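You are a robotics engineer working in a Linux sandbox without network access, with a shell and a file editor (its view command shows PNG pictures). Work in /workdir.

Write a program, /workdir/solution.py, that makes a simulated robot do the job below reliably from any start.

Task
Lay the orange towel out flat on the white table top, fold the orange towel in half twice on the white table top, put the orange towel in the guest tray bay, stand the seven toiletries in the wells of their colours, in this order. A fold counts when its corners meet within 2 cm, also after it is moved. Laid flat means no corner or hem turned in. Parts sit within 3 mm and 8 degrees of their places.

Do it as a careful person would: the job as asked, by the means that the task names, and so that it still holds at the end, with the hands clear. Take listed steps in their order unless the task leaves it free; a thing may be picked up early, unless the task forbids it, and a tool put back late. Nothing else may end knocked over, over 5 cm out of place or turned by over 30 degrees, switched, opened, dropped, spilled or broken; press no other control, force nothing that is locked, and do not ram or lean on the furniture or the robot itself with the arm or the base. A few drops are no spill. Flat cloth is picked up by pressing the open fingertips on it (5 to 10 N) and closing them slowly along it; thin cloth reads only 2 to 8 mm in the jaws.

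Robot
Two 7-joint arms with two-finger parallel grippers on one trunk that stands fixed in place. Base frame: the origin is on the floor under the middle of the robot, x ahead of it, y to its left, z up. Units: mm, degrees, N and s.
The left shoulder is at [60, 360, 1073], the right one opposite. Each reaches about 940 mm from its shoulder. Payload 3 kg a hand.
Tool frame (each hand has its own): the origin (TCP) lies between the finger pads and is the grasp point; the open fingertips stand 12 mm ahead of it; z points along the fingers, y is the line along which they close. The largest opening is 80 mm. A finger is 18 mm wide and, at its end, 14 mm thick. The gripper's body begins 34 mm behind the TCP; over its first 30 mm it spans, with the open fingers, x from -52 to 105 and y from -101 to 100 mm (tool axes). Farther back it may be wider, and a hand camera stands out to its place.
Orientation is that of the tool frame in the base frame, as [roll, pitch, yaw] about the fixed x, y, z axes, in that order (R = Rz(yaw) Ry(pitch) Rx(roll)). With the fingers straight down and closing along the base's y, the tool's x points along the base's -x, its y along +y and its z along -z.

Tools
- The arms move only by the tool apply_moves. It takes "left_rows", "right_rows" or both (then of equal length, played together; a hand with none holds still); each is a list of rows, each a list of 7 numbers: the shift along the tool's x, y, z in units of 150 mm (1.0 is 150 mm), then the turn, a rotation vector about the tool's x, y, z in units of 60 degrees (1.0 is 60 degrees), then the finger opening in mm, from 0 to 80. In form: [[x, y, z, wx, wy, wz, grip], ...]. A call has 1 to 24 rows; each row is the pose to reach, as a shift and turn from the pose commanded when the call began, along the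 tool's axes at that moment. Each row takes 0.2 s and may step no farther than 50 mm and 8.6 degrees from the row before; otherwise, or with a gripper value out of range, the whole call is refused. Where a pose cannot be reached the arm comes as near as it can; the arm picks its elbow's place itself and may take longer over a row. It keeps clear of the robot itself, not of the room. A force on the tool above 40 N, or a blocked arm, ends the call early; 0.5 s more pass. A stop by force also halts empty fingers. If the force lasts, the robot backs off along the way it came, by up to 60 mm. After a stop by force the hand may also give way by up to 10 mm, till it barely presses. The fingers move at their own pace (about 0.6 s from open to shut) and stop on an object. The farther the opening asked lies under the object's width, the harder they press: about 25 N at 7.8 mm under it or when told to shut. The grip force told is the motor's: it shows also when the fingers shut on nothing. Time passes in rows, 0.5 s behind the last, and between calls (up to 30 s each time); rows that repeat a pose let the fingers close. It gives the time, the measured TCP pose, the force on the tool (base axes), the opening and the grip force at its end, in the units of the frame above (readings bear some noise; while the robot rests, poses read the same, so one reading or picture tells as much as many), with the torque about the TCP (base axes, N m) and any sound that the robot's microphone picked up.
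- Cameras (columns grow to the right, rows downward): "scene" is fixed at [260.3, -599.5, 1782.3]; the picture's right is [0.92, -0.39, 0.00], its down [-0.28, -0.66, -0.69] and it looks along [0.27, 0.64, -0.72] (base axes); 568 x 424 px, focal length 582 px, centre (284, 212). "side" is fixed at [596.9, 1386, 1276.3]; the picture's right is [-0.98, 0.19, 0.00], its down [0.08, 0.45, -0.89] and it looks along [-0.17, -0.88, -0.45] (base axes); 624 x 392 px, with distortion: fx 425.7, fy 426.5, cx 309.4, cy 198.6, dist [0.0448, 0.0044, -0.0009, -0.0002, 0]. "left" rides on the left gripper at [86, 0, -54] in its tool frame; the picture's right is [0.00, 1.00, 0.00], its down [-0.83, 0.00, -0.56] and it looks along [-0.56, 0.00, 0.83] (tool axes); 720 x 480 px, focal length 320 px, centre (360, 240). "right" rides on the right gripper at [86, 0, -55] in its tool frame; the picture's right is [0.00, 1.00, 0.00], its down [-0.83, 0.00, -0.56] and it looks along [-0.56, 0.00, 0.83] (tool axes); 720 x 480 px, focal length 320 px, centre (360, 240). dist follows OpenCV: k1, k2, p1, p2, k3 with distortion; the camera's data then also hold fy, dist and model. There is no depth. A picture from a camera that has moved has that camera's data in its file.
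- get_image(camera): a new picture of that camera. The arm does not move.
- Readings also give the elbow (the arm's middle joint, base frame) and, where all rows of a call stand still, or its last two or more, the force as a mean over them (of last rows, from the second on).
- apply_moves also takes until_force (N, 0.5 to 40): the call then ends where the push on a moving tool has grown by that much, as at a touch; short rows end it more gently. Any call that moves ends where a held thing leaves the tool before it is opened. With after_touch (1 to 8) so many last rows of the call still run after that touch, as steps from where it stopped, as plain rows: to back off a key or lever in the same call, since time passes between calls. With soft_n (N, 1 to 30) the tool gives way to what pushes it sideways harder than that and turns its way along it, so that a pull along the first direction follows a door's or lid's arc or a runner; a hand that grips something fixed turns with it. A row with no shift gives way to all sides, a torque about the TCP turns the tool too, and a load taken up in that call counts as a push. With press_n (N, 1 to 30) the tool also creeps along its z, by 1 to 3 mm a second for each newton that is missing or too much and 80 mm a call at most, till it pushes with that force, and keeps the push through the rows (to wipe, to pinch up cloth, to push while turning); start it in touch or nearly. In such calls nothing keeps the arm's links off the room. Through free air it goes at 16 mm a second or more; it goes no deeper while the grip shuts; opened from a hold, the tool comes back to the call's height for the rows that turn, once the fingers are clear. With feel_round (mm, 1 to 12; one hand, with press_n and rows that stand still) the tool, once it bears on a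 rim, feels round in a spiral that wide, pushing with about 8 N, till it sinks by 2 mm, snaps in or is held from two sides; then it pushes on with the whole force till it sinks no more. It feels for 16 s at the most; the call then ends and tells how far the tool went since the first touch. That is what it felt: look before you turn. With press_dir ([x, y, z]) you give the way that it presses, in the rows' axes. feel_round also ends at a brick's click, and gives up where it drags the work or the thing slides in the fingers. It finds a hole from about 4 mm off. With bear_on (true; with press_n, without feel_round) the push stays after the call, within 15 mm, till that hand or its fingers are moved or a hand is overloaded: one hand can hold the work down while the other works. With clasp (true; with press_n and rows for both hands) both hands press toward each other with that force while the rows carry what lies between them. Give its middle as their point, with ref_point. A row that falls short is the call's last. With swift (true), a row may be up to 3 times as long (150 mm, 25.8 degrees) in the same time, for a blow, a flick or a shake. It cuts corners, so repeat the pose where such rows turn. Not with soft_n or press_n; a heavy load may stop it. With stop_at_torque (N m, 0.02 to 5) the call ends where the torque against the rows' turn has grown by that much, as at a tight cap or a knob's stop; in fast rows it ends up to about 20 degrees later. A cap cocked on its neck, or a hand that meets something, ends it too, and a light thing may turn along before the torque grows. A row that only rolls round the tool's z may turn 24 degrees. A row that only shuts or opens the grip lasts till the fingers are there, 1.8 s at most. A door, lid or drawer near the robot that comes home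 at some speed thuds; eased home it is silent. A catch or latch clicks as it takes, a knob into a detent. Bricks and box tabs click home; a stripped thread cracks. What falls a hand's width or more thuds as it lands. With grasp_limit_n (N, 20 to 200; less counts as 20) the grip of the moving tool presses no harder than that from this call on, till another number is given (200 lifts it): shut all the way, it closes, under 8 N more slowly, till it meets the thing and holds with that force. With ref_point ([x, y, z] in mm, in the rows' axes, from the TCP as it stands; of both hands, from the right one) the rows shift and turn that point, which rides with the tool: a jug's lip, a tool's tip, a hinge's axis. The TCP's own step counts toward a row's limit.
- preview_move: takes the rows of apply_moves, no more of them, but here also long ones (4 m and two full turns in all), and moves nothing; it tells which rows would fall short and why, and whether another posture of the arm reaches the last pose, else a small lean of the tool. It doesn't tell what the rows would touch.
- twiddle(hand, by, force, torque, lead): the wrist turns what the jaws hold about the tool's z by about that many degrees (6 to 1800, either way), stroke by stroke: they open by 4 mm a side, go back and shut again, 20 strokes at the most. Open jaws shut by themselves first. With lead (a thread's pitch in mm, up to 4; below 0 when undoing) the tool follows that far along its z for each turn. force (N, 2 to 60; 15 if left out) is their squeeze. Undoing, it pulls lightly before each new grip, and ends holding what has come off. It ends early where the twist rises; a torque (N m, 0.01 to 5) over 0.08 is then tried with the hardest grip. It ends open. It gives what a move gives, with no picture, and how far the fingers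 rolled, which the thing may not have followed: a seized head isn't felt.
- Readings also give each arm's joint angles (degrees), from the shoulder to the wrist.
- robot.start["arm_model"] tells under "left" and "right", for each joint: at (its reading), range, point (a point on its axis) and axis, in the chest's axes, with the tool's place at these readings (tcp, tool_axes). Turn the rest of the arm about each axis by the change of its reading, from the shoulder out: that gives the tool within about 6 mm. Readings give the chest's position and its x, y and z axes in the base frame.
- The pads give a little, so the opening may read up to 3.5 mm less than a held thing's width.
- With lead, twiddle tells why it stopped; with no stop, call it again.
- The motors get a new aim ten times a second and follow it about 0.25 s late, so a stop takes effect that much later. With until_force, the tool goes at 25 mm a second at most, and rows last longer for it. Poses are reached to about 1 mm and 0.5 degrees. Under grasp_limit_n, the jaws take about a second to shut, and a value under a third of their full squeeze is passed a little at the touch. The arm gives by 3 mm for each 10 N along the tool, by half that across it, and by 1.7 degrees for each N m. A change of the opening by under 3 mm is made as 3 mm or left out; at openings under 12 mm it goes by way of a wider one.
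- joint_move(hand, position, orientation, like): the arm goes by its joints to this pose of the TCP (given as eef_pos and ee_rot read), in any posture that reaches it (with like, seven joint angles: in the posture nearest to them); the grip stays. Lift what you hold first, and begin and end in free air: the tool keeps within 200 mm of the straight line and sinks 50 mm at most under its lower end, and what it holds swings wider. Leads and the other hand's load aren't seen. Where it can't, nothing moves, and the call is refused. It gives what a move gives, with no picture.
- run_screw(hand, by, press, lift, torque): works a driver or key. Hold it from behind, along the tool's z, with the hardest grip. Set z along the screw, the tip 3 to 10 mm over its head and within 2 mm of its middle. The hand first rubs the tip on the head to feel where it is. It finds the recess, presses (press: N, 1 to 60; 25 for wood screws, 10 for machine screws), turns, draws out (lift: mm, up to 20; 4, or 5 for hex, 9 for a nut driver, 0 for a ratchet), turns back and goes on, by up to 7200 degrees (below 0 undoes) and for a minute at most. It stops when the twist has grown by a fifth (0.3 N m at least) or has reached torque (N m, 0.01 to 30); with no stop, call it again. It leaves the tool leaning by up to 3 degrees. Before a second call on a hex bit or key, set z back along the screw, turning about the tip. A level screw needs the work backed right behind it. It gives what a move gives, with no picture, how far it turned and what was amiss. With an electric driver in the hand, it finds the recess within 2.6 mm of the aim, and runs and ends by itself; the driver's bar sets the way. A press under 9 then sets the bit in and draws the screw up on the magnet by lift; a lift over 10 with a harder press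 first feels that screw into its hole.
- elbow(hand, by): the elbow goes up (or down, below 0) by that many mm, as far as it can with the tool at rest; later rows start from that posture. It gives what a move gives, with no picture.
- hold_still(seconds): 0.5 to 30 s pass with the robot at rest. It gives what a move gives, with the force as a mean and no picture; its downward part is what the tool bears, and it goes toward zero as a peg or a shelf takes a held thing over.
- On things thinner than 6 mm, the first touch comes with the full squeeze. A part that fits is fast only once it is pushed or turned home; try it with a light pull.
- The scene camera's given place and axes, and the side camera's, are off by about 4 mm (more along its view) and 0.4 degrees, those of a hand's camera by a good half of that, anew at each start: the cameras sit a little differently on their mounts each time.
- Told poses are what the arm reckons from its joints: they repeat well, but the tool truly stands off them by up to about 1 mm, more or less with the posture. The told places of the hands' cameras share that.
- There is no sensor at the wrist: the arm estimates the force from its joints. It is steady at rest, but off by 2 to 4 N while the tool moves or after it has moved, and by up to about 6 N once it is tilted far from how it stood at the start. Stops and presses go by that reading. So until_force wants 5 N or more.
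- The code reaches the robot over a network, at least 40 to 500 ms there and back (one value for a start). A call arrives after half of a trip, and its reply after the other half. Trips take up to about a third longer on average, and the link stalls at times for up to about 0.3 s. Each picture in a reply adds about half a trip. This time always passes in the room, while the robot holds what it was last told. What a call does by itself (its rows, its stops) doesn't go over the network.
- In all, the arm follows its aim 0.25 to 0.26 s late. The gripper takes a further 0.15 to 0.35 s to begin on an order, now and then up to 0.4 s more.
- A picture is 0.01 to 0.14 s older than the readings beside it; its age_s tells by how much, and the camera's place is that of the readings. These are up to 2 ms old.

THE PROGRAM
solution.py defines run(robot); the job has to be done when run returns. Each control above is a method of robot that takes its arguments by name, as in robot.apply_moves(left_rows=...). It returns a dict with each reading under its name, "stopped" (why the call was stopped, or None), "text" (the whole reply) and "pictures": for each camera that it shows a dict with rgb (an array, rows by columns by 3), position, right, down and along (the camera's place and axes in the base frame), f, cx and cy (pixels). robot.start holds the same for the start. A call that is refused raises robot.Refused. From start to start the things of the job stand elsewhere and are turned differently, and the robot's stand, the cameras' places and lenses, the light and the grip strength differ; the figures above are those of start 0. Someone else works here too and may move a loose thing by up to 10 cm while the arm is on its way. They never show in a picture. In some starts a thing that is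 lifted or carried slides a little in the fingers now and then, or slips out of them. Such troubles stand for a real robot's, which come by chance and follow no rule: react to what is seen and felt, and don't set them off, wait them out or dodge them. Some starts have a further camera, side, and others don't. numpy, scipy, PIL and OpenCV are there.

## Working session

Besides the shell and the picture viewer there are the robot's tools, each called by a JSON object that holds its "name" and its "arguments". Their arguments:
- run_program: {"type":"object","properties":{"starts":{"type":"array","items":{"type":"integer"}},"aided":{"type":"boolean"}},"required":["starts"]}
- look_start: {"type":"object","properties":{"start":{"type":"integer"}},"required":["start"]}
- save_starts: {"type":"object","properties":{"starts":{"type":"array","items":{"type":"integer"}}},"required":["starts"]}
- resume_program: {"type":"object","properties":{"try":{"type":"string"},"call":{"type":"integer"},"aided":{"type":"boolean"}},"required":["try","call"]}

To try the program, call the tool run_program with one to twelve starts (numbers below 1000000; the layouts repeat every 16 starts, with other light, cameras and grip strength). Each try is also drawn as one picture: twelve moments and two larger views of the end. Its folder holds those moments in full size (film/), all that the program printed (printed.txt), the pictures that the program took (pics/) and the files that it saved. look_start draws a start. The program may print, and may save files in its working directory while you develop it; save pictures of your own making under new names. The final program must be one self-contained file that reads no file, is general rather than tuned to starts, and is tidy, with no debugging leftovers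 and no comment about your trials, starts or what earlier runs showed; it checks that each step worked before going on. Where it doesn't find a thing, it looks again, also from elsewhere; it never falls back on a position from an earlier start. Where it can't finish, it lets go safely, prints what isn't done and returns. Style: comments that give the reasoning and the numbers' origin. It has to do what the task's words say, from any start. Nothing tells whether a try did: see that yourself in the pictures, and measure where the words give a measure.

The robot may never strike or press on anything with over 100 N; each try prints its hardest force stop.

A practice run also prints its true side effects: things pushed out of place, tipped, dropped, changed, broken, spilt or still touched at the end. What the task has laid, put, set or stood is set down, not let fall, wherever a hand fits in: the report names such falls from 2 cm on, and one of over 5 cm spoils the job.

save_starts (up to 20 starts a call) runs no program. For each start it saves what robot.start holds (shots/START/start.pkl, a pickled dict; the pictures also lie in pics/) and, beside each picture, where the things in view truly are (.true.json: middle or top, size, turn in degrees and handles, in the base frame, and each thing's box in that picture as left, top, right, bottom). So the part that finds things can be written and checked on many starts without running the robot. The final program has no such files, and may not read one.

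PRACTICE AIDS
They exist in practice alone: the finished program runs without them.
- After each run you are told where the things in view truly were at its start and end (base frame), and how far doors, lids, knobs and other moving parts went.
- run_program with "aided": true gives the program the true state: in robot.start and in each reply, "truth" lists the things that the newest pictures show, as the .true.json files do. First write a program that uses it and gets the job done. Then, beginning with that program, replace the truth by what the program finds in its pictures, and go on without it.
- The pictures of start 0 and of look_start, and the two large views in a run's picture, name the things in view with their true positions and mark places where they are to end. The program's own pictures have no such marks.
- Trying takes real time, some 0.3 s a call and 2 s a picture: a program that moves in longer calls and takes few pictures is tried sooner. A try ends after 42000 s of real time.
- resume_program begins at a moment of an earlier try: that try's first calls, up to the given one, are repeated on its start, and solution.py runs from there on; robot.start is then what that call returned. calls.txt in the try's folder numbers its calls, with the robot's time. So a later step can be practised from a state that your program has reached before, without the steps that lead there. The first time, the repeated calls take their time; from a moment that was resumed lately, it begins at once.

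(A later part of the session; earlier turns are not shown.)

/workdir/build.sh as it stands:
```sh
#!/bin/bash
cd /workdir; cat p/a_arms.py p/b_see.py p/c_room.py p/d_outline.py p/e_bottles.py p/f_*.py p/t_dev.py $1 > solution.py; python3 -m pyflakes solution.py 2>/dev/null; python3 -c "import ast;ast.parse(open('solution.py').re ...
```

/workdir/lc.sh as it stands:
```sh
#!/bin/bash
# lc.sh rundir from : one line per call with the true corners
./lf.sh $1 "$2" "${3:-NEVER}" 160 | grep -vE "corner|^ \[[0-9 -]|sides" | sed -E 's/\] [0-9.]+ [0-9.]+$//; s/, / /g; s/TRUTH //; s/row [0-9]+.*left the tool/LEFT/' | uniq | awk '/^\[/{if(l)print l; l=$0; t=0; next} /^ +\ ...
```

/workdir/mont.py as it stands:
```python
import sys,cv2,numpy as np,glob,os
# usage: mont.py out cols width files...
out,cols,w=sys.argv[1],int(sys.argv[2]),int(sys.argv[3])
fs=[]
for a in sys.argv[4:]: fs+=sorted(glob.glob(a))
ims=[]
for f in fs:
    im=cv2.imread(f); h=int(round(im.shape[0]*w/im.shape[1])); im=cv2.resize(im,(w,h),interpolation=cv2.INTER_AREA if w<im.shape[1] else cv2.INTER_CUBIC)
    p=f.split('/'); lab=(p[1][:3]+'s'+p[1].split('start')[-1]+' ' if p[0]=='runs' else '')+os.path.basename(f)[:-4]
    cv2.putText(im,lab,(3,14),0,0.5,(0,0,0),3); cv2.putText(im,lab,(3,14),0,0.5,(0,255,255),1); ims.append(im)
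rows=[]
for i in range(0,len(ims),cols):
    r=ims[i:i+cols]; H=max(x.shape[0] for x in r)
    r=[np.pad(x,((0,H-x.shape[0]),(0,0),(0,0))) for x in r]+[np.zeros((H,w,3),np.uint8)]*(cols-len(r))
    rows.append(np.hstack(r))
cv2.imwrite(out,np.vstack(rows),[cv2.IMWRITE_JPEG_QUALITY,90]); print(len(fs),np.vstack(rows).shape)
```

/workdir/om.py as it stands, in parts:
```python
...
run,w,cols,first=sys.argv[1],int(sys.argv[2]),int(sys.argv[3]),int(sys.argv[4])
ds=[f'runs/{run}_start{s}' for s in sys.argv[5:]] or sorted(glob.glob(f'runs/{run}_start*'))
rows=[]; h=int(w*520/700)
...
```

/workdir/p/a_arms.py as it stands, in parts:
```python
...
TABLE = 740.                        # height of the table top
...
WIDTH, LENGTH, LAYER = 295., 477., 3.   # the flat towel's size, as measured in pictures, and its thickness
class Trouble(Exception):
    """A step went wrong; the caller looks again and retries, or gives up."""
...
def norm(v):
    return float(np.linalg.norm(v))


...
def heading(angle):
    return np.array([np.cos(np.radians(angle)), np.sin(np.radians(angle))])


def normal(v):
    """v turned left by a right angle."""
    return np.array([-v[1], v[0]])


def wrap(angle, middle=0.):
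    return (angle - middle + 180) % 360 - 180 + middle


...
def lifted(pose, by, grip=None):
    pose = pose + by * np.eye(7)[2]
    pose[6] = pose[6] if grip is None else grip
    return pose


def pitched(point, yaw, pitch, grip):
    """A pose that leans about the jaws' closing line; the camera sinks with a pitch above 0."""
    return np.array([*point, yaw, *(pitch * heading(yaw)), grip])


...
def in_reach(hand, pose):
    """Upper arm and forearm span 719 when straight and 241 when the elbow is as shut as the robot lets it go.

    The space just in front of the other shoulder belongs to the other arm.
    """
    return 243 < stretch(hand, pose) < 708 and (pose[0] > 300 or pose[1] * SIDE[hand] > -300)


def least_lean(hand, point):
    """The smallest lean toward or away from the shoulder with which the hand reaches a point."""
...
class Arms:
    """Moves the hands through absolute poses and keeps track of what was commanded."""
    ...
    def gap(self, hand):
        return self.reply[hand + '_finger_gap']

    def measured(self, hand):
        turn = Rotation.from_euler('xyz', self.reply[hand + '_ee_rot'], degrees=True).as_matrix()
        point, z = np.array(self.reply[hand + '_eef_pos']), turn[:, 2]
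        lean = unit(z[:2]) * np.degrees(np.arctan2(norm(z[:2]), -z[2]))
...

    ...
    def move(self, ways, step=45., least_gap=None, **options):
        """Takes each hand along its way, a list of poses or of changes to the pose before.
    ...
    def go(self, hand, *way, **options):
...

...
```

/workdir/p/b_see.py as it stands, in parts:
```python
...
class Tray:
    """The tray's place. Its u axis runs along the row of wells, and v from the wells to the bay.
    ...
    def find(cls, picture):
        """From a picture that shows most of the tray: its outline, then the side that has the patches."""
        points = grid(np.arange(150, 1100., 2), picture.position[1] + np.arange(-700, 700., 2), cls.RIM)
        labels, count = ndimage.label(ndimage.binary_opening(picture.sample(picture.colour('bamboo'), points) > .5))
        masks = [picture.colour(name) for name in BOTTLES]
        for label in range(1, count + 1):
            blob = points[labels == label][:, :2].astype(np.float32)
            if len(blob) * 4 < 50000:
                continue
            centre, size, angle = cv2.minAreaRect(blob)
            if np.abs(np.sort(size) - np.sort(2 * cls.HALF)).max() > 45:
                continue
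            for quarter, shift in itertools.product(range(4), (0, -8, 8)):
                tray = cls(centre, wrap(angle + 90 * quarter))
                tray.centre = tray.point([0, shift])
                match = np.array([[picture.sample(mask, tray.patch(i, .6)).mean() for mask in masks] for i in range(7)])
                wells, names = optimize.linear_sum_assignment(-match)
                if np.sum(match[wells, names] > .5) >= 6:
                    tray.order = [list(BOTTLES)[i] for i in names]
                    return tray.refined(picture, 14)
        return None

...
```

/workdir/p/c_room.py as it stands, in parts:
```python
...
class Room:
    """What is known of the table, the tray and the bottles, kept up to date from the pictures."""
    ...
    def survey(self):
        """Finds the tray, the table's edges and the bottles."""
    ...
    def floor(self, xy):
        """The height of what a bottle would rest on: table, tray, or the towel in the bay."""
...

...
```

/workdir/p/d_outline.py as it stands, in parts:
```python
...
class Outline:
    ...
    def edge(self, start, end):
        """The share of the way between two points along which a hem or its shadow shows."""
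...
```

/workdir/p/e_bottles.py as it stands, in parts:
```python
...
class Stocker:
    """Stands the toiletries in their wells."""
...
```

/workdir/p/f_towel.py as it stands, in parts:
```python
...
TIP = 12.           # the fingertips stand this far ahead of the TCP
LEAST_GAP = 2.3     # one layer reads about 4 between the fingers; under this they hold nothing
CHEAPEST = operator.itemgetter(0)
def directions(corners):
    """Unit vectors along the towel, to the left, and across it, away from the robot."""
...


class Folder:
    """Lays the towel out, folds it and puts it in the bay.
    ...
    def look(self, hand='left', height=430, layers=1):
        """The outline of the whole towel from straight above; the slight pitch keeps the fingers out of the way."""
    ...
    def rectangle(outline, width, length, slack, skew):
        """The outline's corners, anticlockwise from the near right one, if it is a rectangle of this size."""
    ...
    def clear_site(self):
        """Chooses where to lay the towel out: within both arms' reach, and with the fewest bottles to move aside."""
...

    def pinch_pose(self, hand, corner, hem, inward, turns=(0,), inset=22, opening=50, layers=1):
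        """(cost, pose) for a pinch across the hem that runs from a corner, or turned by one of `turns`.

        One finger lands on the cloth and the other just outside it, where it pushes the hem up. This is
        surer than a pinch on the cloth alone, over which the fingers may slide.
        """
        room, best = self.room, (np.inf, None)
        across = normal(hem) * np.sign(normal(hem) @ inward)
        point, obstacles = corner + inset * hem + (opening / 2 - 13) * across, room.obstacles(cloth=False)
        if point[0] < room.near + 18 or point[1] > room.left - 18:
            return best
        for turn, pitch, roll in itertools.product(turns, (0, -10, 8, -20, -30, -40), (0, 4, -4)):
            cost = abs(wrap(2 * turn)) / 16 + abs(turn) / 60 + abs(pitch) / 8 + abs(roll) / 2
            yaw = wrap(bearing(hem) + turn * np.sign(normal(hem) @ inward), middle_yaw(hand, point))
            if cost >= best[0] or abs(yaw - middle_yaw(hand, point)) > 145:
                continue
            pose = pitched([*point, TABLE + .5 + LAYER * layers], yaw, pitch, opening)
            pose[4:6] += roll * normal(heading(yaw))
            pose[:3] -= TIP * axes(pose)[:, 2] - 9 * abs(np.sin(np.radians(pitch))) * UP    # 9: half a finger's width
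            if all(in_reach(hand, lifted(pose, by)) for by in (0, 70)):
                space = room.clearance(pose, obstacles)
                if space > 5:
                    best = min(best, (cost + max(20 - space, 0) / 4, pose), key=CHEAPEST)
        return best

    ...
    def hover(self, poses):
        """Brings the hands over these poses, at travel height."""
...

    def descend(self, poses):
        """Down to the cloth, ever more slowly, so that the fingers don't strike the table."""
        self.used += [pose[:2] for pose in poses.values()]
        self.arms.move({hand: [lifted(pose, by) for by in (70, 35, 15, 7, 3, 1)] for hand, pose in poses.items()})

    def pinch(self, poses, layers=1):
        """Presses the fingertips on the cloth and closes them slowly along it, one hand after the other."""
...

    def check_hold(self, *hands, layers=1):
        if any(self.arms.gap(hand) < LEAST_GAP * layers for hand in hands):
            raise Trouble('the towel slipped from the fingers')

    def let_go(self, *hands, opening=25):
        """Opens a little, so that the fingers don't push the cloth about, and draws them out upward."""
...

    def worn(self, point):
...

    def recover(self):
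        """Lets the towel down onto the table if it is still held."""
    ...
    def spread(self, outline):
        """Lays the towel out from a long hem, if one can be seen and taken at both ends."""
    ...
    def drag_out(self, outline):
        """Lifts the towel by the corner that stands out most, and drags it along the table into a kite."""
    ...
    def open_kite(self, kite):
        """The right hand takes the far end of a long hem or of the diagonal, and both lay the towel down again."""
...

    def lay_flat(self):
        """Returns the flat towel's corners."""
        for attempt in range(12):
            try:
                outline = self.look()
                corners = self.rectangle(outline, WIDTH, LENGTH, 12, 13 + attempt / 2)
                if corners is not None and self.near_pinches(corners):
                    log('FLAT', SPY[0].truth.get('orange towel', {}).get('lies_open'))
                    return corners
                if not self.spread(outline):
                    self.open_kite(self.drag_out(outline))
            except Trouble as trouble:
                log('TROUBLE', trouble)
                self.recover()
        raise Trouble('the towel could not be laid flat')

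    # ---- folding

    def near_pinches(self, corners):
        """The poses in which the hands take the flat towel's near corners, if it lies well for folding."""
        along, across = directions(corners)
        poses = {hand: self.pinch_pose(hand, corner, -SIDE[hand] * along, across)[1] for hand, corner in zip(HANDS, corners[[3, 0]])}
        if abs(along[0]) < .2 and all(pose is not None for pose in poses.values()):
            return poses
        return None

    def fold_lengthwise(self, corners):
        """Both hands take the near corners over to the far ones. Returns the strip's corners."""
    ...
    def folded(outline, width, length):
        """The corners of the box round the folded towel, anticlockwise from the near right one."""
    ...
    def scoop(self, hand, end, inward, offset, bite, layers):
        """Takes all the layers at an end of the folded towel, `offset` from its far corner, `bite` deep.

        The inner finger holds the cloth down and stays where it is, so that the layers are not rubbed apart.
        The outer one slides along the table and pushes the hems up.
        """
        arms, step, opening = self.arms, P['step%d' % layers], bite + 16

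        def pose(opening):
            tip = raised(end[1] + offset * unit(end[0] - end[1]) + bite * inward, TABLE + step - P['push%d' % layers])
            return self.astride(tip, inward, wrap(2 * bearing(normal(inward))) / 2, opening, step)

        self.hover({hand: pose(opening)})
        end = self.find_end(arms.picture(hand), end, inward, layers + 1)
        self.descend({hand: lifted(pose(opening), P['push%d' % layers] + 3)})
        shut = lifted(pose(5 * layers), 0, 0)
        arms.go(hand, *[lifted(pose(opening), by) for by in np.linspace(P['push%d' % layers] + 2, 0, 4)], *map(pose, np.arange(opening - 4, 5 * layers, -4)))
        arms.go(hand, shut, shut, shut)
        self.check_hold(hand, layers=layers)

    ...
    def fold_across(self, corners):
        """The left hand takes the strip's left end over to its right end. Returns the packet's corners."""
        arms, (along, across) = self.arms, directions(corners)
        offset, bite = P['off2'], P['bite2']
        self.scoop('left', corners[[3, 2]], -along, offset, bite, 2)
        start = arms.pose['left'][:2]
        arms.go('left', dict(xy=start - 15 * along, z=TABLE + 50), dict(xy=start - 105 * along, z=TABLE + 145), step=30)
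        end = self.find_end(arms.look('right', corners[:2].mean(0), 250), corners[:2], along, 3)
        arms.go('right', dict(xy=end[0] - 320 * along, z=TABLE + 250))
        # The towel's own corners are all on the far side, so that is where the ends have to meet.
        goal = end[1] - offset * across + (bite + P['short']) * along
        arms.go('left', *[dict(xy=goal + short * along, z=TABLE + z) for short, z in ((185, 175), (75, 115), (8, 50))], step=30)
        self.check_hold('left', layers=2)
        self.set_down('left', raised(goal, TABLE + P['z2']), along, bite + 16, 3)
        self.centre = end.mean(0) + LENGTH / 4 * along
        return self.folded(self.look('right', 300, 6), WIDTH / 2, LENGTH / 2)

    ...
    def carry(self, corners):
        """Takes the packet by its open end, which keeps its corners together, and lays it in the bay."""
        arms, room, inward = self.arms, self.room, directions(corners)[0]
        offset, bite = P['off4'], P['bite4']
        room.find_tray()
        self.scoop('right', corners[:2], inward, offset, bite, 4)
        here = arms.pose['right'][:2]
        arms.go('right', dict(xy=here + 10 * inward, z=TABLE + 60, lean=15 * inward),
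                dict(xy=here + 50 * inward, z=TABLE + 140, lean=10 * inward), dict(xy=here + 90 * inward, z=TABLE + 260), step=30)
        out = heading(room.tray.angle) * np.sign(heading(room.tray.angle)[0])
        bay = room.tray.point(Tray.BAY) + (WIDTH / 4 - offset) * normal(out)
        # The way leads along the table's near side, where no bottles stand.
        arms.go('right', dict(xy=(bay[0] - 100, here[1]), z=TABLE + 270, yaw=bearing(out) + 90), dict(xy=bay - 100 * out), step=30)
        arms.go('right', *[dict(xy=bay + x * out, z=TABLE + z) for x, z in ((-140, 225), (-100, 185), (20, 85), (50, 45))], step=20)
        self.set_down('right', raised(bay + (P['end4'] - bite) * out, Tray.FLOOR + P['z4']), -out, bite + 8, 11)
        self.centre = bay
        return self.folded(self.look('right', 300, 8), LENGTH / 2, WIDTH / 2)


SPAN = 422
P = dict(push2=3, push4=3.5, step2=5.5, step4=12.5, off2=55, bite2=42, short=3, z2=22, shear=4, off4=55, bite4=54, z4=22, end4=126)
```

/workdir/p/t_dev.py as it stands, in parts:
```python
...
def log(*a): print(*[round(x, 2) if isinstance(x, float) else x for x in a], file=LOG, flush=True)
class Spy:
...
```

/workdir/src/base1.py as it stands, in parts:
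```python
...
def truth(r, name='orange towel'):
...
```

```bash
cd /workdir && cat lf.sh; ./lc.sh 042_start58 "RESULT fold2"; echo; ./lf.sh 042_start59 "RESULT flat" NEVER 200 | head -40; sed -n 50,62p runs/042_start55/log.txt | cut -c1-260
```

```text
#!/bin/bash
# lf.sh rundir from-pattern [to-pattern] : compact log without joints
awk -v a="$2" -v b="${3:-NEVER}" '$0~a{f=1} f{print} f&&$0~b{exit}' runs/$1/log.txt | grep -vE "get_i|outline|File|Trace|\^\^" | sed -E 's/\[ +/[/g; s/  +/ /g; s/\.([] ])/\1/g; s/\(the readings.*//; s/apply [0-9]+s //; s/gap ([0-9.]+) \[[^]]*\]/gap \1/g; s/t=[0-9.]+ //' | uniq | cut -c1-${4:-170}
RESULT fold2 98 259 14 [[692 10 749] [695 7 743] [685 17 768] [685 11 755]]
 end [[552.0 9.0] [692.0 7.0]] [[13.0 -2.0] [-11.0 3.0]]
[103] R [638.2 25.4 763.7] [171 0 178] F [-1.4 0.2 3.5] gap 70.0 [[691 10 749] [695 7 743] [685 17 768] [684 11 755]
[104] R [639.6 47.2 762.8] [165 0 178] F [-2 -1.6 3.5] gap 20.2 LEFT [[678 13 766] [675 13 756] [684 48 791] [681 33 787]
[105] R [639.6 48 761.5] [166 0 178] F [0.2 -1.4 6.5] gap 21.6 [[678 14 765] [674 13 756] [684 48 790] [680 34 786]
[106] R [639 50.6 763.3] [165 0 178] F [-0.8 3.8 8.3] gap 9.2 [[673 17 764] [679 25 758] [677 65 793] [678 44 792]
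[107] R [641.6 139.1 998.3] [-180 -0 178] F [-1.7 1.5 -0.4] gap 8.7 [[686 116 997] [625 135 796] [681 161 1020] [684 141 1025]
[108] R [489.2 -298.3 1010.2] [180 -0 -90] F [-1 1.5 1.4] gap 8.4 [[512 -250 1015] [487 -324 808] [467 -261 1031] [485 -255 1033]
[109] R [638.6 -298.8 784.5] [180 -0 -90] F [-2.7 0.6 2.8] gap 8.4 [[665 -255 791] [491 -327 754] [615 -264 806] [634 -256 807]
[110] R [667.6 -298.7 778.6] [168 0 -90] F [-2.1 2.7 1.8] gap 8.4 [[692 -252 778] [507 -327 761] [652 -260 804] [669 -255 801]
[111] R [692.9 -298.4 775 ] [172 -0 -90] F [-2.1 1.3 1.6] gap 62.4 [[709 -251 749] [506 -327 759] [709 -258 770] [713 -263 756]
RESULT bay 114 298 217 [[709 -251 749] [506 -327 759] [709 -258 770] [713 -263 756]]

RESULT flat 58 156 0.98 [[345, 23, 743], [638, 28, 743], [638, 494, 743], [342, 501, 743]]
[59] L [352.3 478.7 889.9] [-176 0 90] F [1 -0.6 -0.8] gap 49.0 R [354.4 42.6 887.7] [-180 -0 -90] F [-0.2 0.2 -1 ] gap 49.0 
 corner [array([339.7, 501.2])] [[2.3 -0.9]]
 corner [array([343.3, 19.8])] [[0.4 3.1]]
[62] L [355.3 479.1 758.1] [-176 -0 90] F [-0.6 -1.3 2.4] gap 49.0 R [355.2 44.7 756.9] [-180 0 -90] F [-0.5 1 0.4] gap 49.0 
 TRUTH [[344, 23, 743], [638, 28, 743], [638, 494, 743], [343, 500, 743]] 0.98 749.0
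[63] {'press_n': 7} L [355.4 479.1 757.5] [-176 -0 90] F [-1.8 -1 6.4] gap 48.6 
[64] {'press_n': 7} L [356.6 479 756.2] [-176 -0 90] F [4.3 0 7.1] gap 0.0 
 TRUTH [[344, 23, 743], [638, 28, 743], [614, 503, 743], [325, 497, 743]] 0.99 748.0
RESULT fail 64 170 564 [[344, 23, 743], [638, 28, 743], [614, 503, 743], [325, 497, 743]]
 corners = folder.fold_lengthwise(corners); spread_of('fold1')
 self.pinch(poses)
 raise Trouble('the fingers missed the towel')
<run_path>.Trouble: the fingers missed the towel

[33] apply 3s t=81.1  R [ 338.8 -678.7 1021.3] [-180.   -0. -180.] F [1.1 0.4 1.1] gap 79.7 [-40 -18  -9 146  -4  52 -46] 
[34] apply 2s t=85.0  L [ 571.8  348.6 1080.3] [ 180.  -26. -180.] F [ 0.7  1.1 -1. ] gap 79.7 [-10  10  13 101  -2  95   3] 
[35] get_i 1s t=None {'camera': 'left'} 
   outline [480.  326.1] area 0.58 True [([412.0, 60.0], 54, 8.1), ([623.0, 187.0], 91, 0.9), ([614.0, 440.0], 96, 0.7), ([395.0, 614.0], 29, 5.4)]
   pair [613.5 439.7] [412.1  59.6] edge 0.56 cost 41.28
   pair [395.2 613.9] [623.3 186.7] edge 1.0 cost 18.41
[36] apply 4s t=91.0  L [394.1 589.1 888.9] [-180.    0.  118.] F [0.  0.6 0.3] gap 49.9 [-25  -4 -10 155  -1  29 -96] R [600.8 201.2 885.1] [180.   0. -62.] F [ 1.3 -0.7  1. ] gap 51.2 [ 30  60  28  57 -26  68 -62] 
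[37] apply 3s t=93.2  L [394.8 589.6 756.9] [180.  -0. 118.] F [0.5 0.5 0.6] gap 49.9 [ -29   22   -3  152   10    6 -103] R [603.3 199.4 757.1] [180.  -0. -62.] F [0.3 0.7 1.5] gap 51.2 [ 33  73  25  52 -28  60 -62] 
     TRUTH [[407, 58, 743], [623, 187, 744], [403, 605, 757], [613, 438, 743]] 0.58 776.0
[38] apply 5s t=94.6 {'press_n': 7} L [395.9 589.6 752.5] [180.  -0. 118.] F [-1.   2.  -1.3] gap 49.9 [ -29   23   -3  152   10    6 -103] row 3 (left hand): the force on the tool passed its limit at 40 N (the readings are from after the stop)
TROUBLE the arm was stopped: stopped in row 3 (left hand): the force on the tool passed its limit at 40 N (the readings are from after the stop); the commanded pose is now the measured one
[39] apply 6s t=100.3  R [ 351.1 -636.9 1018.9] [-180.    0. -175.] F [1.5 0.1 1.9] gap 78.4 [-36 -22  -8 150  -4  52 -46] 
     TRUTH [[407, 58, 743], [623, 187, 743], [403, 605, 757], [613, 438, 743]] 0.58 776.0
```

```bash
cd /workdir && for d in runs/042_* runs/039_* runs/04[01]_*; do echo -n "${d#runs/} "; grep -h "^site" $d/log.txt | tr '\n' ' '; grep -h "RESULT flat" $d/log.txt | cut -d' ' -f3-; done 2>/dev/null | cut -c1-200; cat runs/042_start58/printed.txt | head -30
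```

```text
042_start50 site [309.9 109.9] [] 64 170 1.0 [[305, 117, 743], [601, 113, 744], [598, 591, 745], [303, 583, 743]]
042_start54 site [401.3  10.6] [] 49 143 0.98 [[696, 18, 744], [403, 14, 747], [397, 484, 747], [689, 495, 743]]
042_start55 site [371.2 111.5] [] 70 187 1.0 [[369, 117, 743], [663, 112, 744], [660, 591, 744], [364, 585, 743]]
042_start57 site [350.   41.9] [] 61 173 1.0 [[345, 51, 743], [639, 46, 743], [638, 524, 745], [343, 517, 743]]
042_start58 site [430.2  10.7] [] 65 185 0.98 [[424, 19, 743], [717, 12, 743], [719, 490, 743], [424, 483, 743]]
042_start59 site [339.6  22.4] ['white'] 58 156 0.98 [[345, 23, 743], [638, 28, 743], [638, 494, 743], [342, 501, 743]]
042_start60 site [400.5  -1.5] [] 102 316 0.99 [[395, 6, 743], [689, 1, 743], [689, 480, 743], [392, 472, 743]]
042_start62 site [339.9  51.8] [] 70 184 0.99 [[338, 57, 743], [633, 55, 743], [627, 533, 746], [333, 525, 744]]
039_start50 site [301.9 109.9] [] 64 168 1.0 [[298, 116, 743], [593, 114, 743], [590, 591, 743], [295, 584, 744]]
039_start54 site [399.5  10.5] [] 62 167 0.99 [[697, 19, 743], [400, 11, 743], [400, 487, 751], [688, 485, 752]]
039_start55 site [371.2 111.5] [] 71 196 0.99 [[368, 117, 743], [662, 114, 744], [659, 591, 745], [365, 584, 743]]
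039_start57 site [350.  42.] [] 61 160 1.0 [[348, 51, 743], [642, 48, 744], [638, 525, 745], [344, 518, 743]]
039_start58 site [430.1  10.7] [] 65 166 0.99 [[421, 20, 743], [715, 12, 743], [719, 490, 745], [424, 486, 743]]
039_start61 site [357.7  11.2] ['red'] 98 274 0.99 [[649, 11, 743], [354, 19, 747], [354, 485, 743], [649, 490, 743]]
039_start62 site [339.6  51.6] [] 83 223 0.99 [[331, 58, 743], [625, 55, 743], [623, 533, 743], [331, 526, 746]]
039_start63 site [339.7 130. ] ['green'] 134 362 0.97 [[329, 138, 743], [620, 124, 743], [633, 602, 743], [340, 602, 752]]
040_start57 041_start54 
flat 65 185 0.98; fold1 81 219 [6, 10]; fold2 98 259 14; bay 114 298 217; 
```

```bash
cd /workdir && for d in runs/042_* runs/039_* runs/04[01]_* runs/03[5-8]_*; do n=${d#runs/}; if grep -q "RESULT bay" $d/log.txt; then echo -n "$n  gaps: "; awk '/RESULT fold2/{f=1} f' $d/log.txt | grep -oE "\] apply.* R \[.*gap [0-9.]+" | grep -oE "gap [0-9.]+$" | cut -c5- | tr '\n' ' '; grep "RESULT bay" $d/log.txt | cut -d' ' -f5; fi; done; python3 st.py 039 038 037 | cut -c1-170
```

```text
042_start50  gaps: 80.0 71.0 71.0 22.4 12.7 12.0 11.4 11.4 11.3 62.1 62.1 78.3 14
042_start54  gaps: 80.0 69.9 69.9 21.7 21.7 12.3 11.3 11.1 11.1 11.1 62.3 62.3 78.3 14
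042_start55  gaps: 80.0 70.1 70.1 21.1 12.8 12.2 11.5 11.5 11.5 62.1 61.8 80.0 11
042_start57  gaps: 79.5 71.8 71.4 21.8 12.9 12.2 11.5 11.5 11.5 61.8 61.8 79.9 16
042_start58  gaps: 80.1 70.0 70.0 20.2 21.6 9.2 8.7 8.4 8.4 8.4 62.4 62.4 78.4 217
042_start60  gaps: 80.0 71.0 71.0 23.3 14.3 13.2 12.6 12.6 12.6 62.2 62.2 78.1 16
042_start62  gaps: 77.4 70.6 70.4 22.9 23.0 14.1 12.5 12.0 11.7 12.0 61.8 61.6 79.5 18
039_start50  gaps: 80.0 69.0 69.0 21.7 12.2 10.7 10.0 10.0 10.0 10.1 67.9 67.9 79.8 218
039_start54  gaps: 80.0 69.9 69.9 21.3 21.3 12.2 11.1 10.5 10.5 10.5 10.7 68.1 68.0 79.0 39
039_start55  gaps: 80.0 69.1 69.1 20.8 12.8 11.8 11.2 11.2 11.2 68.5 68.5 80.0 26
039_start57  gaps: 79.9 69.9 69.9 21.5 10.7 9.2 8.9 8.9 9.2 68.8 68.5 77.3 79
039_start58  gaps: 79.8 70.8 70.8 20.7 12.9 11.5 10.9 10.9 10.9 10.9 68.0 67.8 79.8 40
039_start61  gaps: 80.0 70.1 70.1 21.4 10.8 9.6 9.6 9.3 9.3 67.9 67.6 79.7 57
035_start54  gaps: 80.0 71.0 71.0 21.8 12.7 11.6 10.7 10.7 10.7 67.6 67.6 79.6 25
036_start54  gaps: 80.0 69.9 69.9 23.1 12.3 11.7 11.2 11.2 11.3 67.9 67.9 79.4 30
038_start50  gaps: 80.0 69.9 69.9 23.3 12.5 11.8 11.4 11.4 11.4 67.7 67.7 78.7 28
039/50 flat@64 f1@84 R(-5 -7) L(+5 -11) | fold2@100 (-3 +6)(-13 +22)(-14 +16) =26 | bay@116 (+149 +141)(+136 +167)(+141 +166) =218 
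039/54 flat@62 f1@78 R(-5 -7) L(-6 -16) | fold2@94 (-4 +6)(-3 -5)(+4 -4) =13 | bay@111 (+14 +30)(+12 +28)(+14 +36) =39 
039/55 flat@71 f1@87 R(-2 -11) L(+2 -10) | fold2@104 (-1 +8)(-4 +6)(-5 -2) =11 | bay@119 (+19 +11)(+13 +22)(+15 +14) =26 1
039/57 flat@61 f1@77 R(-5 -6) L(+5 -10) | fold2@96 (-4 +5)(-9 +14)(-11 +9) =17 | bay@111 (+79 -3)(+71 +18)(+71 +22) =79 
039/58 flat@65 f1@81 R(-5 -9) L(+4 -8) | fold2@98 (-5 +7)(-10 +13)(-12 +1) =16 | bay@114 (+6 +28)(-5 +40)(-6 +38) =40 
039/61 flat@98 f1@114 R(+0 -8) L(+6 -10) | fold2@134 (+0 +6)(-3 +14)(-5 +9) =14 | bay@149 (+3 +31)(+0 +53)(-2 +57) =57 
039/62 flat@83 f1@102 R(-3 -6) L(-3 -9) | fold2@118 (-2 +4)(+4 +0)(+9 -8) =16 | fail@122 (-2 +4)(+4 +0)(+9 -8) =16  the towel is not where it was
039/63 flat@134 f1@151 R(-8 -3) L(-6 -12) | fail@167 (-7 +3)(-3 -8)(+5 -10) =18 2 a fold went wrong
038/50 f1@19 R(+5 +0) L(+9 -2) | fold2@35 (+6 +0)(-3 +2)(-10 -19) =25 | bay@50 (+6 +2)(-3 +4)(-6 -23) =28 
037/58 f1@16 R(+4 -1) L(+9 +1) | fold2@32 (+4 +0)(+1 +4)(-5 -16) =21  a fold went wrong
```

```bash
cd /workdir && ls runs/042_start58/film runs/042_start62/pics | tr '\n' ' '; python3 mont.py v/m.jpg 2 720 runs/042_start58/pics/114_right.png runs/042_start58/pics/128_right.png $(ls runs/042_start62/pics/*_right.png | tail -1) $(ls runs/042_start62/film/* | tail -1)
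```

```text
runs/042_start58/film: 00_0s.png 01_23s.png 02_36s.png 03_63s.png 04_91s.png 05_107s.png 06_138s.png 07_161s.png 08_191s.png 09_229s.png 10_259s.png 11_299s.png  runs/042_start62/pics: 000_left.json 000_left.png 000_right.json 000_right.png 000_scene.json 000_scene.png 000_side.json 000_side.png 003_left.json 003_left.png 004_right.json 004_right.png 007_right.json 007_right.png 009_right.json 009_right.png 013_right.json 013_right.png 017_left.json 017_left.png 020_left.json 020_left.png 031_right.json 031_right.png 050_left.json 050_left.png 068_left.json 068_left.png 092_left.json 092_left.png 095_left.json 095_left.png 096_right.json 096_right.png 104_left.json 104_left.png 105_right.json 105_right.png 114_left.json 114_left.png 116_left.json 116_left.png 123_right.json 123_right.png 133_right.json 133_right.png 135_right.json 135_right.png 137_right.json 137_right.png 151_right.json 151_right.png 4 (960, 1440, 3)
```

View /workdir/v/m.jpg

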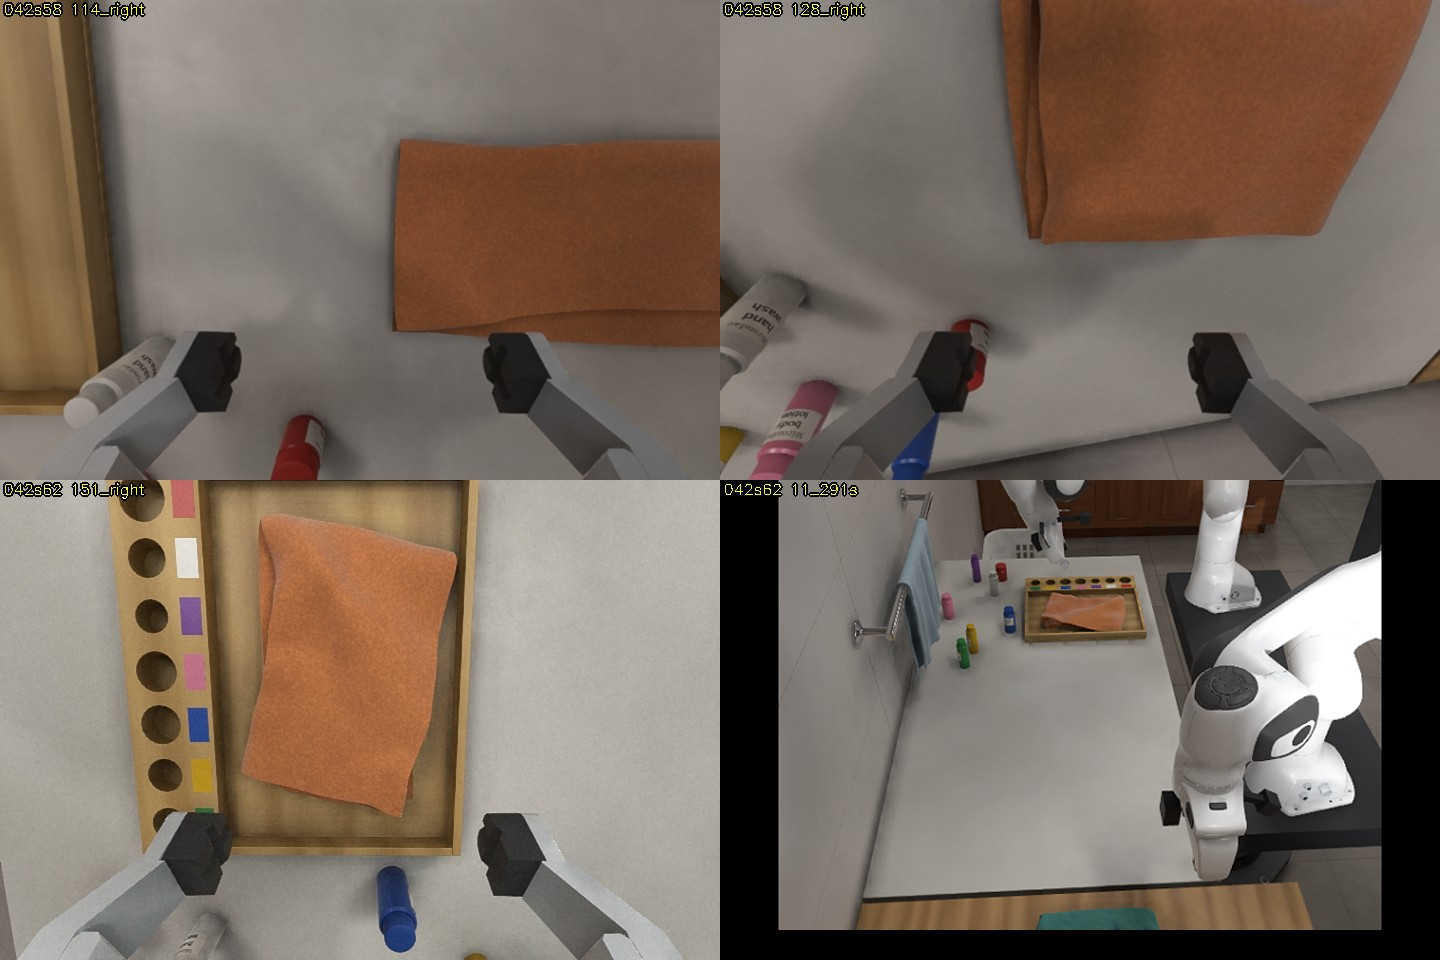

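```bash
cd /workdir && for s in 50 54 55 57 60 62; do ./lc.sh 042_start$s "RESULT fold2" | sed -n '3,7p' | grep -v RESULT | cut -c1-150; echo; done
```

```text
[105] R [522.3 130.2 763.7] [171 0 179] F [-0.9 -0.7 2.2] gap 71.0 [[575 115 750] [578 110 743] [567 119 765] [573 115 756]
[106] R [522.8 152.3 761.2] [166 0 179] F [-1.9 -4 4.7] gap 22.4 [[566 121 761] [563 115 745] [564 155 794] [562 122 766]
[107] R [522.3 155.3 763.7] [165 0 179] F [-1.5 -1.4 8.7] gap 12.7 [[565 131 768] [559 123 752] [558 157 800] [561 131 772]
[108] R [523.7 243.3 999.9] [-180 0 179] F [0.6 -1.8 -1.9] gap 12.0 [[570 223 1001] [568 214 985] [564 260 1030] [566 222 1006]
[109] R [338.5 -200.3 1010.3] [-180 -0 -90] F [0.5 0.9 0.1] gap 11.4 [[359 -155 1012] [370 -156 994] [320 -161 1039] [357 -161 1024]

[86] R [623.2 26 763.3] [171 0 -180] F [0.1 0.2 1.3] gap 69.9 [[664 6 743] [667 11 754] [664 18 765] [666 25 773]
[87] R [625.3 47.7 763.2] [165 0 -180] F [-0.7 -0.6 1.8] gap 21.7 LEFT [[656 26 748] [658 20 764] [662 49 791] [662 64 797]
[88] R [624.8 48.2 761 ] [165 0 180] F [1.4 -2.7 8.6] gap 21.7 [[654 26 745] [656 19 762] [661 47 789] [661 64 795]
[89] R [624.9 50.5 763 ] [165 0 -180] F [0.9 0.5 10.6] gap 12.3 [[654 33 749] [657 25 764] [657 52 793] [654 70 797]
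[90] R [622.3 138.8 997.9] [180 0 180] F [-0.3 -0.4 -2.1] gap 11.3 [[652 120 986] [655 113 1001] [657 144 1025] [655 163 1026]

[107] R [591.3 129.5 763.5] [171 -0 178] F [0.6 0.8 2.5] gap 70.1 [[635 112 749] [638 111 743] [636 117 768] [633 111 755]
[108] R [592.8 151.3 760.9] [165 0 178] F [1.5 -2 7 ] gap 21.1 [[628 126 764] [622 121 746] [628 155 801] [625 126 769]
[109] R [592.5 154 763.2] [165 0 178] F [2.1 -0.2 10.8] gap 12.8 [[626 132 767] [620 127 748] [623 162 805] [624 131 772]
[110] R [595.2 242.3 1001.1] [174 5 178] F [1.7 0 0 ] gap 12.2 [[631 223 1008] [626 215 992] [627 256 1042] [628 222 1013]
[111] R [440.9 -199.4 1008.9] [-180 0 -90] F [0.8 0.5 0.3] gap 11.5 [[459 -161 1018] [473 -172 999] [424 -166 1045] [459 -168 1021]

[101] R [559.9 60.8 763.5] [171 0 179] F [-0.5 -0.9 0.5] gap 71.4 [[611 45 749] [616 42 743] [607 51 767] [606 42 754]
[102] R [561.1 82.5 760.9] [165 0 179] F [0 -3.3 5.4] gap 21.8 [[603 54 762] [601 48 744] [603 91 796] [598 53 765]
[103] R [560.9 84.9 763.6] [165 0 179] F [-2 -1.3 9.7] gap 12.9 [[602 62 767] [601 56 750] [594 89 804] [598 60 770]
[104] R [561.4 174.2 999.8] [-180 0 179] F [-0.9 -0.8 -2.1] gap 12.2 [[605 155 1004] [606 145 991] [599 188 1035] [601 153 1008]
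[105] R [388.3 -248.3 1008.9] [-180 -0 -90] F [-0.1 -0.1 -0.2] gap 11.5 [[406 -204 1015] [419 -202 1000] [374 -210 1041] [410 -213 1017]

[139] R [613.3 19.6 763.7] [171 0 179] F [-0.5 -0.4 -1 ] gap 71.0 [[662 5 750] [667 0 743] [657 8 768] [655 2 755]
[140] R [614.7 41.4 761.6] [165 -0 179] F [-0.8 -3.7 5.6] gap 23.3 [[655 18 766] [650 7 750] [654 45 797] [647 14 766]
[141] R [615.4 43.5 762.9] [165 0 179] F [-3.1 -0.2 8.8] gap 14.3 [[654 24 769] [646 12 752] [647 49 804] [647 19 768]
[142] R [616.4 132.1 1000.4] [180 0 178] F [0.3 -0.1 -2.7] gap 13.2 [[657 115 1007] [655 102 991] [653 146 1037] [650 110 1007]
[143] R [437 -300 1009.6] [180 0 -90] F [-1.1 -0.6 -1.4] gap 12.6 [[453 -260 1020] [469 -259 1006] [421 -265 1046] [457 -266 1022]

[110] R [558.4 71.1 763.5] [171 -0 179] F [0.7 0.7 3 ] gap 70.4 [[606 56 750] [608 51 743] [601 63 766] [602 53 755]
[111] R [557.9 94.4 762.7] [165 0 179] F [-1.1 0.1 3.3] gap 22.9 LEFT [[598 69 765] [591 62 744] [597 90 790] [593 68 769]
[112] R [558.4 94 760.7] [165 0 179] F [-1.9 1.1 9.2] gap 23.0 [[598 69 763] [591 61 743] [597 89 788] [593 67 766]
[113] R [559.1 96.1 763.1] [165 0 179] F [-3.6 0.3 12.8] gap 14.1 [[599 75 766] [589 67 745] [589 118 794] [594 74 770]
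[114] R [560 184.2 998.9] [180 -0 179] F [-0.9 2.1 0.2] gap 12.5 [[600 165 1004] [594 154 984] [597 208 1023] [595 164 1008]
```

```bash
cd /workdir && cp -r p p_bak_042 && python3 - <<'EOF'
import re
def sub(f, a, b, n=1):
    s=open(f).read(); assert s.count(a)>=1, (f,a); open(f,'w').write(s.replace(a,b,n))
f='p/f_towel.py'
# no roll in pinch poses
sub(f,'''        for turn, pitch, roll in itertools.product(turns, (0, -10, 8, -20, -30, -40), (0, 4, -4)):
            cost = abs(wrap(2 * turn)) / 16 + abs(turn) / 60 + abs(pitch) / 8 + abs(roll) / 2
''','''        for turn, pitch in itertools.product(turns, (0, -10, 8, -20, -30, -40)):
            cost = abs(wrap(2 * turn)) / 16 + abs(turn) / 60 + abs(pitch) / 8
''')
sub(f,'''            pose = pitched([*point, TABLE + .5 + LAYER * layers], yaw, pitch, opening)
            pose[4:6] += roll * normal(heading(yaw))
''','''            pose = pitched([*point, room.floor(point) + .5 + LAYER], yaw, pitch, opening)
''')
sub(f,"for by in (0, 70)):\n                space","for by in (0, 25)):\n                space")
sub(f,"turns=(0,), inset=22, opening=50, layers=1):","turns=(0,)):")
sub(f,"corner + inset * hem + (opening / 2 - 13) * across","corner + 22 * hem + (opening / 2 - 13) * across")
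sub(f,"        room, best = self.room, (np.inf, None)\n        across","        room, best, opening = self.room, (np.inf, None), 50\n        across")
s=open(f).read()
a=s.index('    def descend(self, poses):'); b=s.index('    def check_hold(')
s=s[:a]+'''    def pinch(self, poses):
        """Presses the fingertips on the cloth and closes them slowly along it, one hand after the other."""
        arms = self.arms
        self.used += [pose[:2] for pose in poses.values()]
        arms.move({hand: [lifted(pose, by) for by in (70, 35, 20, 14)] for hand, pose in poses.items()})
        for hand, pose in poses.items():
            closing = [dict(grip=grip) for grip in (*np.linspace(pose[6], 13, 5)[1:], 0, 0)]
            # The way ends 1 over the bare table, on which pressed fingers would judder.
            if arms.go(hand, lifted(pose, -2.5), step=4, until_force=6) or arms.measured(hand)[2] > pose[2] - 1.4:
                arms.go(hand, {}, {}, {}, press_n=7)
                arms.go(hand, *closing, press_n=7)
            else:       # astride a narrow tip
                arms.go(hand, *closing)
            if arms.gap(hand) < LEAST_GAP:
                raise Trouble('the fingers missed the towel')

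'''+s[b:]
s=s.replace('''        self.descend({hand: lifted(pose(opening), P['push%d' % layers] + 3)})
''','''        arms.go(hand, *[lifted(pose(opening), by + P['push%d' % layers]) for by in (73, 38, 18, 10, 6, 4)])     # ever more slowly
''')
a=s.index('    def lay_flat(self):'); b=s.index('    # ---- folding')
s=s[:a]+'''    def shake_out(self, outline):
        """Undoes folds: takes the top layer alone, lets the rest fall away from it, and lays it all on the site."""
        arms, site = self.arms, self.room.site
        hand = 'left' if outline.centre[1] > site[1] + 60 else 'right'
        depth = ndimage.distance_transform_edt(outline.mask)[outline.mask]
        spots = outline.points[depth > min(42, depth.max() - 5)][::97]
        # A folded towel has its own corners at its far side, toward the site's right edge.
        for spot in sorted(spots, key=lambda spot: .3 * abs(spot[1] - site[1]) - spot[0] + 100 * self.worn(spot)):
            pose = min((self.pinch_pose(hand, spot - 22 * hem - 12 * normal(hem), hem, normal(hem), (0, 180))
                        for hem in np.eye(2)), key=CHEAPEST)[1]
            if pose is not None:
                break
        else:
            raise Trouble('the towel cannot be reached')
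        self.hover({hand: pose})
        self.pinch({hand: pose})
        start, self.centre = site + [70, 60], site + [140, 170]
        arms.go(hand, dict(z=TABLE + 250), dict(xy=(start[0], pose[1]), z=TABLE + 600, yaw=0), *[dict(xy=start)] * 4)
        self.check_hold(hand)
        arms.go(hand, dict(xy=site + [210, 280], z=TABLE + 50))
        self.let_go(hand)

    def lay_flat(self, folded):
        """Returns the flat towel's corners."""
        widest, vain = (1, 2) if folded else (0, 0)       # the most it has covered, and the passes since
        for attempt in range(14):
            try:
                outline = self.look()
                corners = self.rectangle(outline, WIDTH, LENGTH, 12, 13 + attempt / 2)
                if corners is not None and self.near_pinches(corners):
                    log('FLAT', SPY[0].truth.get('orange towel', {}).get('lies_open'))
                    return corners
                widest, vain = (outline.area, 0) if outline.area > widest + .03 else (widest, vain + 1)
                if vain > 2 and outline.area < .7:
                    self.shake_out(outline)
                    widest = 0
                elif not self.spread(outline):
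                    self.open_kite(self.drag_out(outline))
            except Trouble as trouble:
                log('TROUBLE', trouble)
                self.recover()
        raise Trouble('the towel could not be laid flat')

'''+s[b:]
s=s.replace("goal = end[1] - offset * across + (bite + P['short']) * along","goal = end[1] - (offset - P['wide']) * across + (bite + P['short']) * along")
s=s.replace("short=3,","short=5, wide=6,")
s=s.replace('''        self.centre = bay
        return self.folded(self.look('right', 300, 8), LENGTH / 2, WIDTH / 2)
''','''        self.centre = bay

    def thickness(self, point):
        """How thick the cloth in the bay is under the shut fingers."""
        arms = self.arms
        pose = pitched([*point, Tray.FLOOR + TIP], 0, 0, 0)
        if not in_reach('right', pose):
            pose[4:6] = least_lean('right', pose)
        self.hover({'right': pose})
        arms.go('right', lifted(pose, 60), lifted(pose, 28))
        arms.go('right', lifted(pose, 2), step=4, until_force=6)
        arms.go('right', {}, {}, {}, {}, press_n=7)
        thickness = arms.pose['right'][2] - pose[2]
        arms.go('right', lifted(arms.pose['right'], 30), lifted(pose, 90, 25))
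        return thickness

    def check_bay(self):
        outline = self.look('right', 300, 8)
        corners = self.folded(outline, LENGTH / 2, WIDTH / 2)
        along, across = directions(corners)
        corner = outline.contour[np.argmax(outline.contour @ (along + across))]
        log('   corner', corner, corners[2])
        for d in (18, 26, 40):
            log('THICK', d, self.thickness(corner - (d - 9) * across - (d - 14) * along))
''')
open(f,'w').write(s)
sub('p/b_see.py','len(blob) * 4 < 50000','len(blob) * 4 < 30000')
EOF
cat > p/t_towel.py <<'EOF'
def spread_of(tag):
    T = SPY[0].truth['orange towel']; K = np.array(T['own_corners'], float)
    d = np.linalg.norm(K[:, None, :2] - K[None, :, :2], axis=-1); d = np.sort(d[np.triu_indices(4, 1)]).round().astype(int).tolist()
    msg = (tag, SPY[0].n, round(SPY[0].r_time()), T['lies_open'] if tag == 'flat' else d[:2] if tag == 'fold1' else d[-1])
    log('RESULT', *msg, K.astype(int).tolist()); print(*msg, end='; ')
def run(robot):
    SPY[0] = Spy(robot); arms = Arms(SPY[0]); room = Room(arms); SPY[0].r_time = lambda: arms.reply['time']
    room.survey()
    folder = Folder(room, Stocker(room))
    folder.look(); folder.clear_site()
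    for k in range(2):
      try:
        corners = folder.lay_flat(k > 0); spread_of('flat')
        corners = folder.fold_lengthwise(corners); spread_of('fold1')
        corners = folder.fold_across(corners); spread_of('fold2')
        corners = folder.carry(corners); spread_of('bay')
        folder.check_bay(); spread_of('felt')
      except Exception as e:
        spread_of('fail')
        log(traceback.format_exc()); print('FAIL', repr(e))
        folder.recover()
EOF
cat > st.py <<'EOF'
import sys,re,glob,json,numpy as np
# st.py run... : corner offsets per stage, layers ordered L1..L4
for run in sys.argv[1:]:
  for d in sorted(glob.glob(f'runs/{run}_start*')):
   whole=open(d+'/log.txt').read()
   cuts=[m.start() for m in re.finditer(r'^RESULT flat',whole,re.M)] or [0]
   for a,b in zip(cuts,cuts[1:]+[len(whole)]):
    R={}; txt=whole[a:b]
    for m in re.finditer(r'^RESULT (\w+) (\d+) (\d+) (.*?) (\[\[.*\]\])',txt,re.M): R.setdefault(m[1],(np.array(json.loads(m[5]),float),m[2],m[3]))
    o=d[5:].replace('_start','/')+' '
    if 'flat' in R: o+=f"flat@{R['flat'][1]} "
    if 'fold1' in R:
        K=R['fold1'][0]; i=np.argsort(K[:,1]); r=sorted(i[:2],key=lambda j:K[j,2]); l=sorted(i[2:],key=lambda j:K[j,2])
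        if 'flat' in R:
            F=R['flat'][0]; r=sorted(r,key=lambda j:-F[j,0]); l=sorted(l,key=lambda j:-F[j,0])
        L=[r[0],r[1],l[1],l[0]]
        f=lambda v:'(%+d %+d)'%tuple(v)
        o+=f"f1@{R['fold1'][1]} R{f((K[L[1]]-K[L[0]])[:2])} L{f((K[L[2]]-K[L[3]])[:2])}"
        for tag in ('fold2','bay','felt','fail'):
            if tag in R:
                K=R[tag][0][L]; D=(K-K[0])[1:,:2]; sp=np.linalg.norm(K[:,None,:2]-K[None,:,:2],axis=-1).max()
                D=np.c_[D[:,1],D[:,0]] if K[0,1]<R['fold1'][0][:,1].min()-100 else np.c_[D[:,0],-D[:,1]]
                o+=f" | {tag}@{R[tag][1]} {''.join(map(f,D)) if tag!='felt' else ''} ={sp:.0f}"
    print(o, *re.findall(r'^THICK (.*)',txt,re.M), sep=' ')
   print('     ', *[t[:60] for t in re.findall(r'(?:Trouble:|TROUBLE) (.*)',whole)], sep=' / ') if re.search('Trouble:|TROUBLE',whole) else 0
EOF
./build.sh p/t_towel.py
```

```text
(no output)
```

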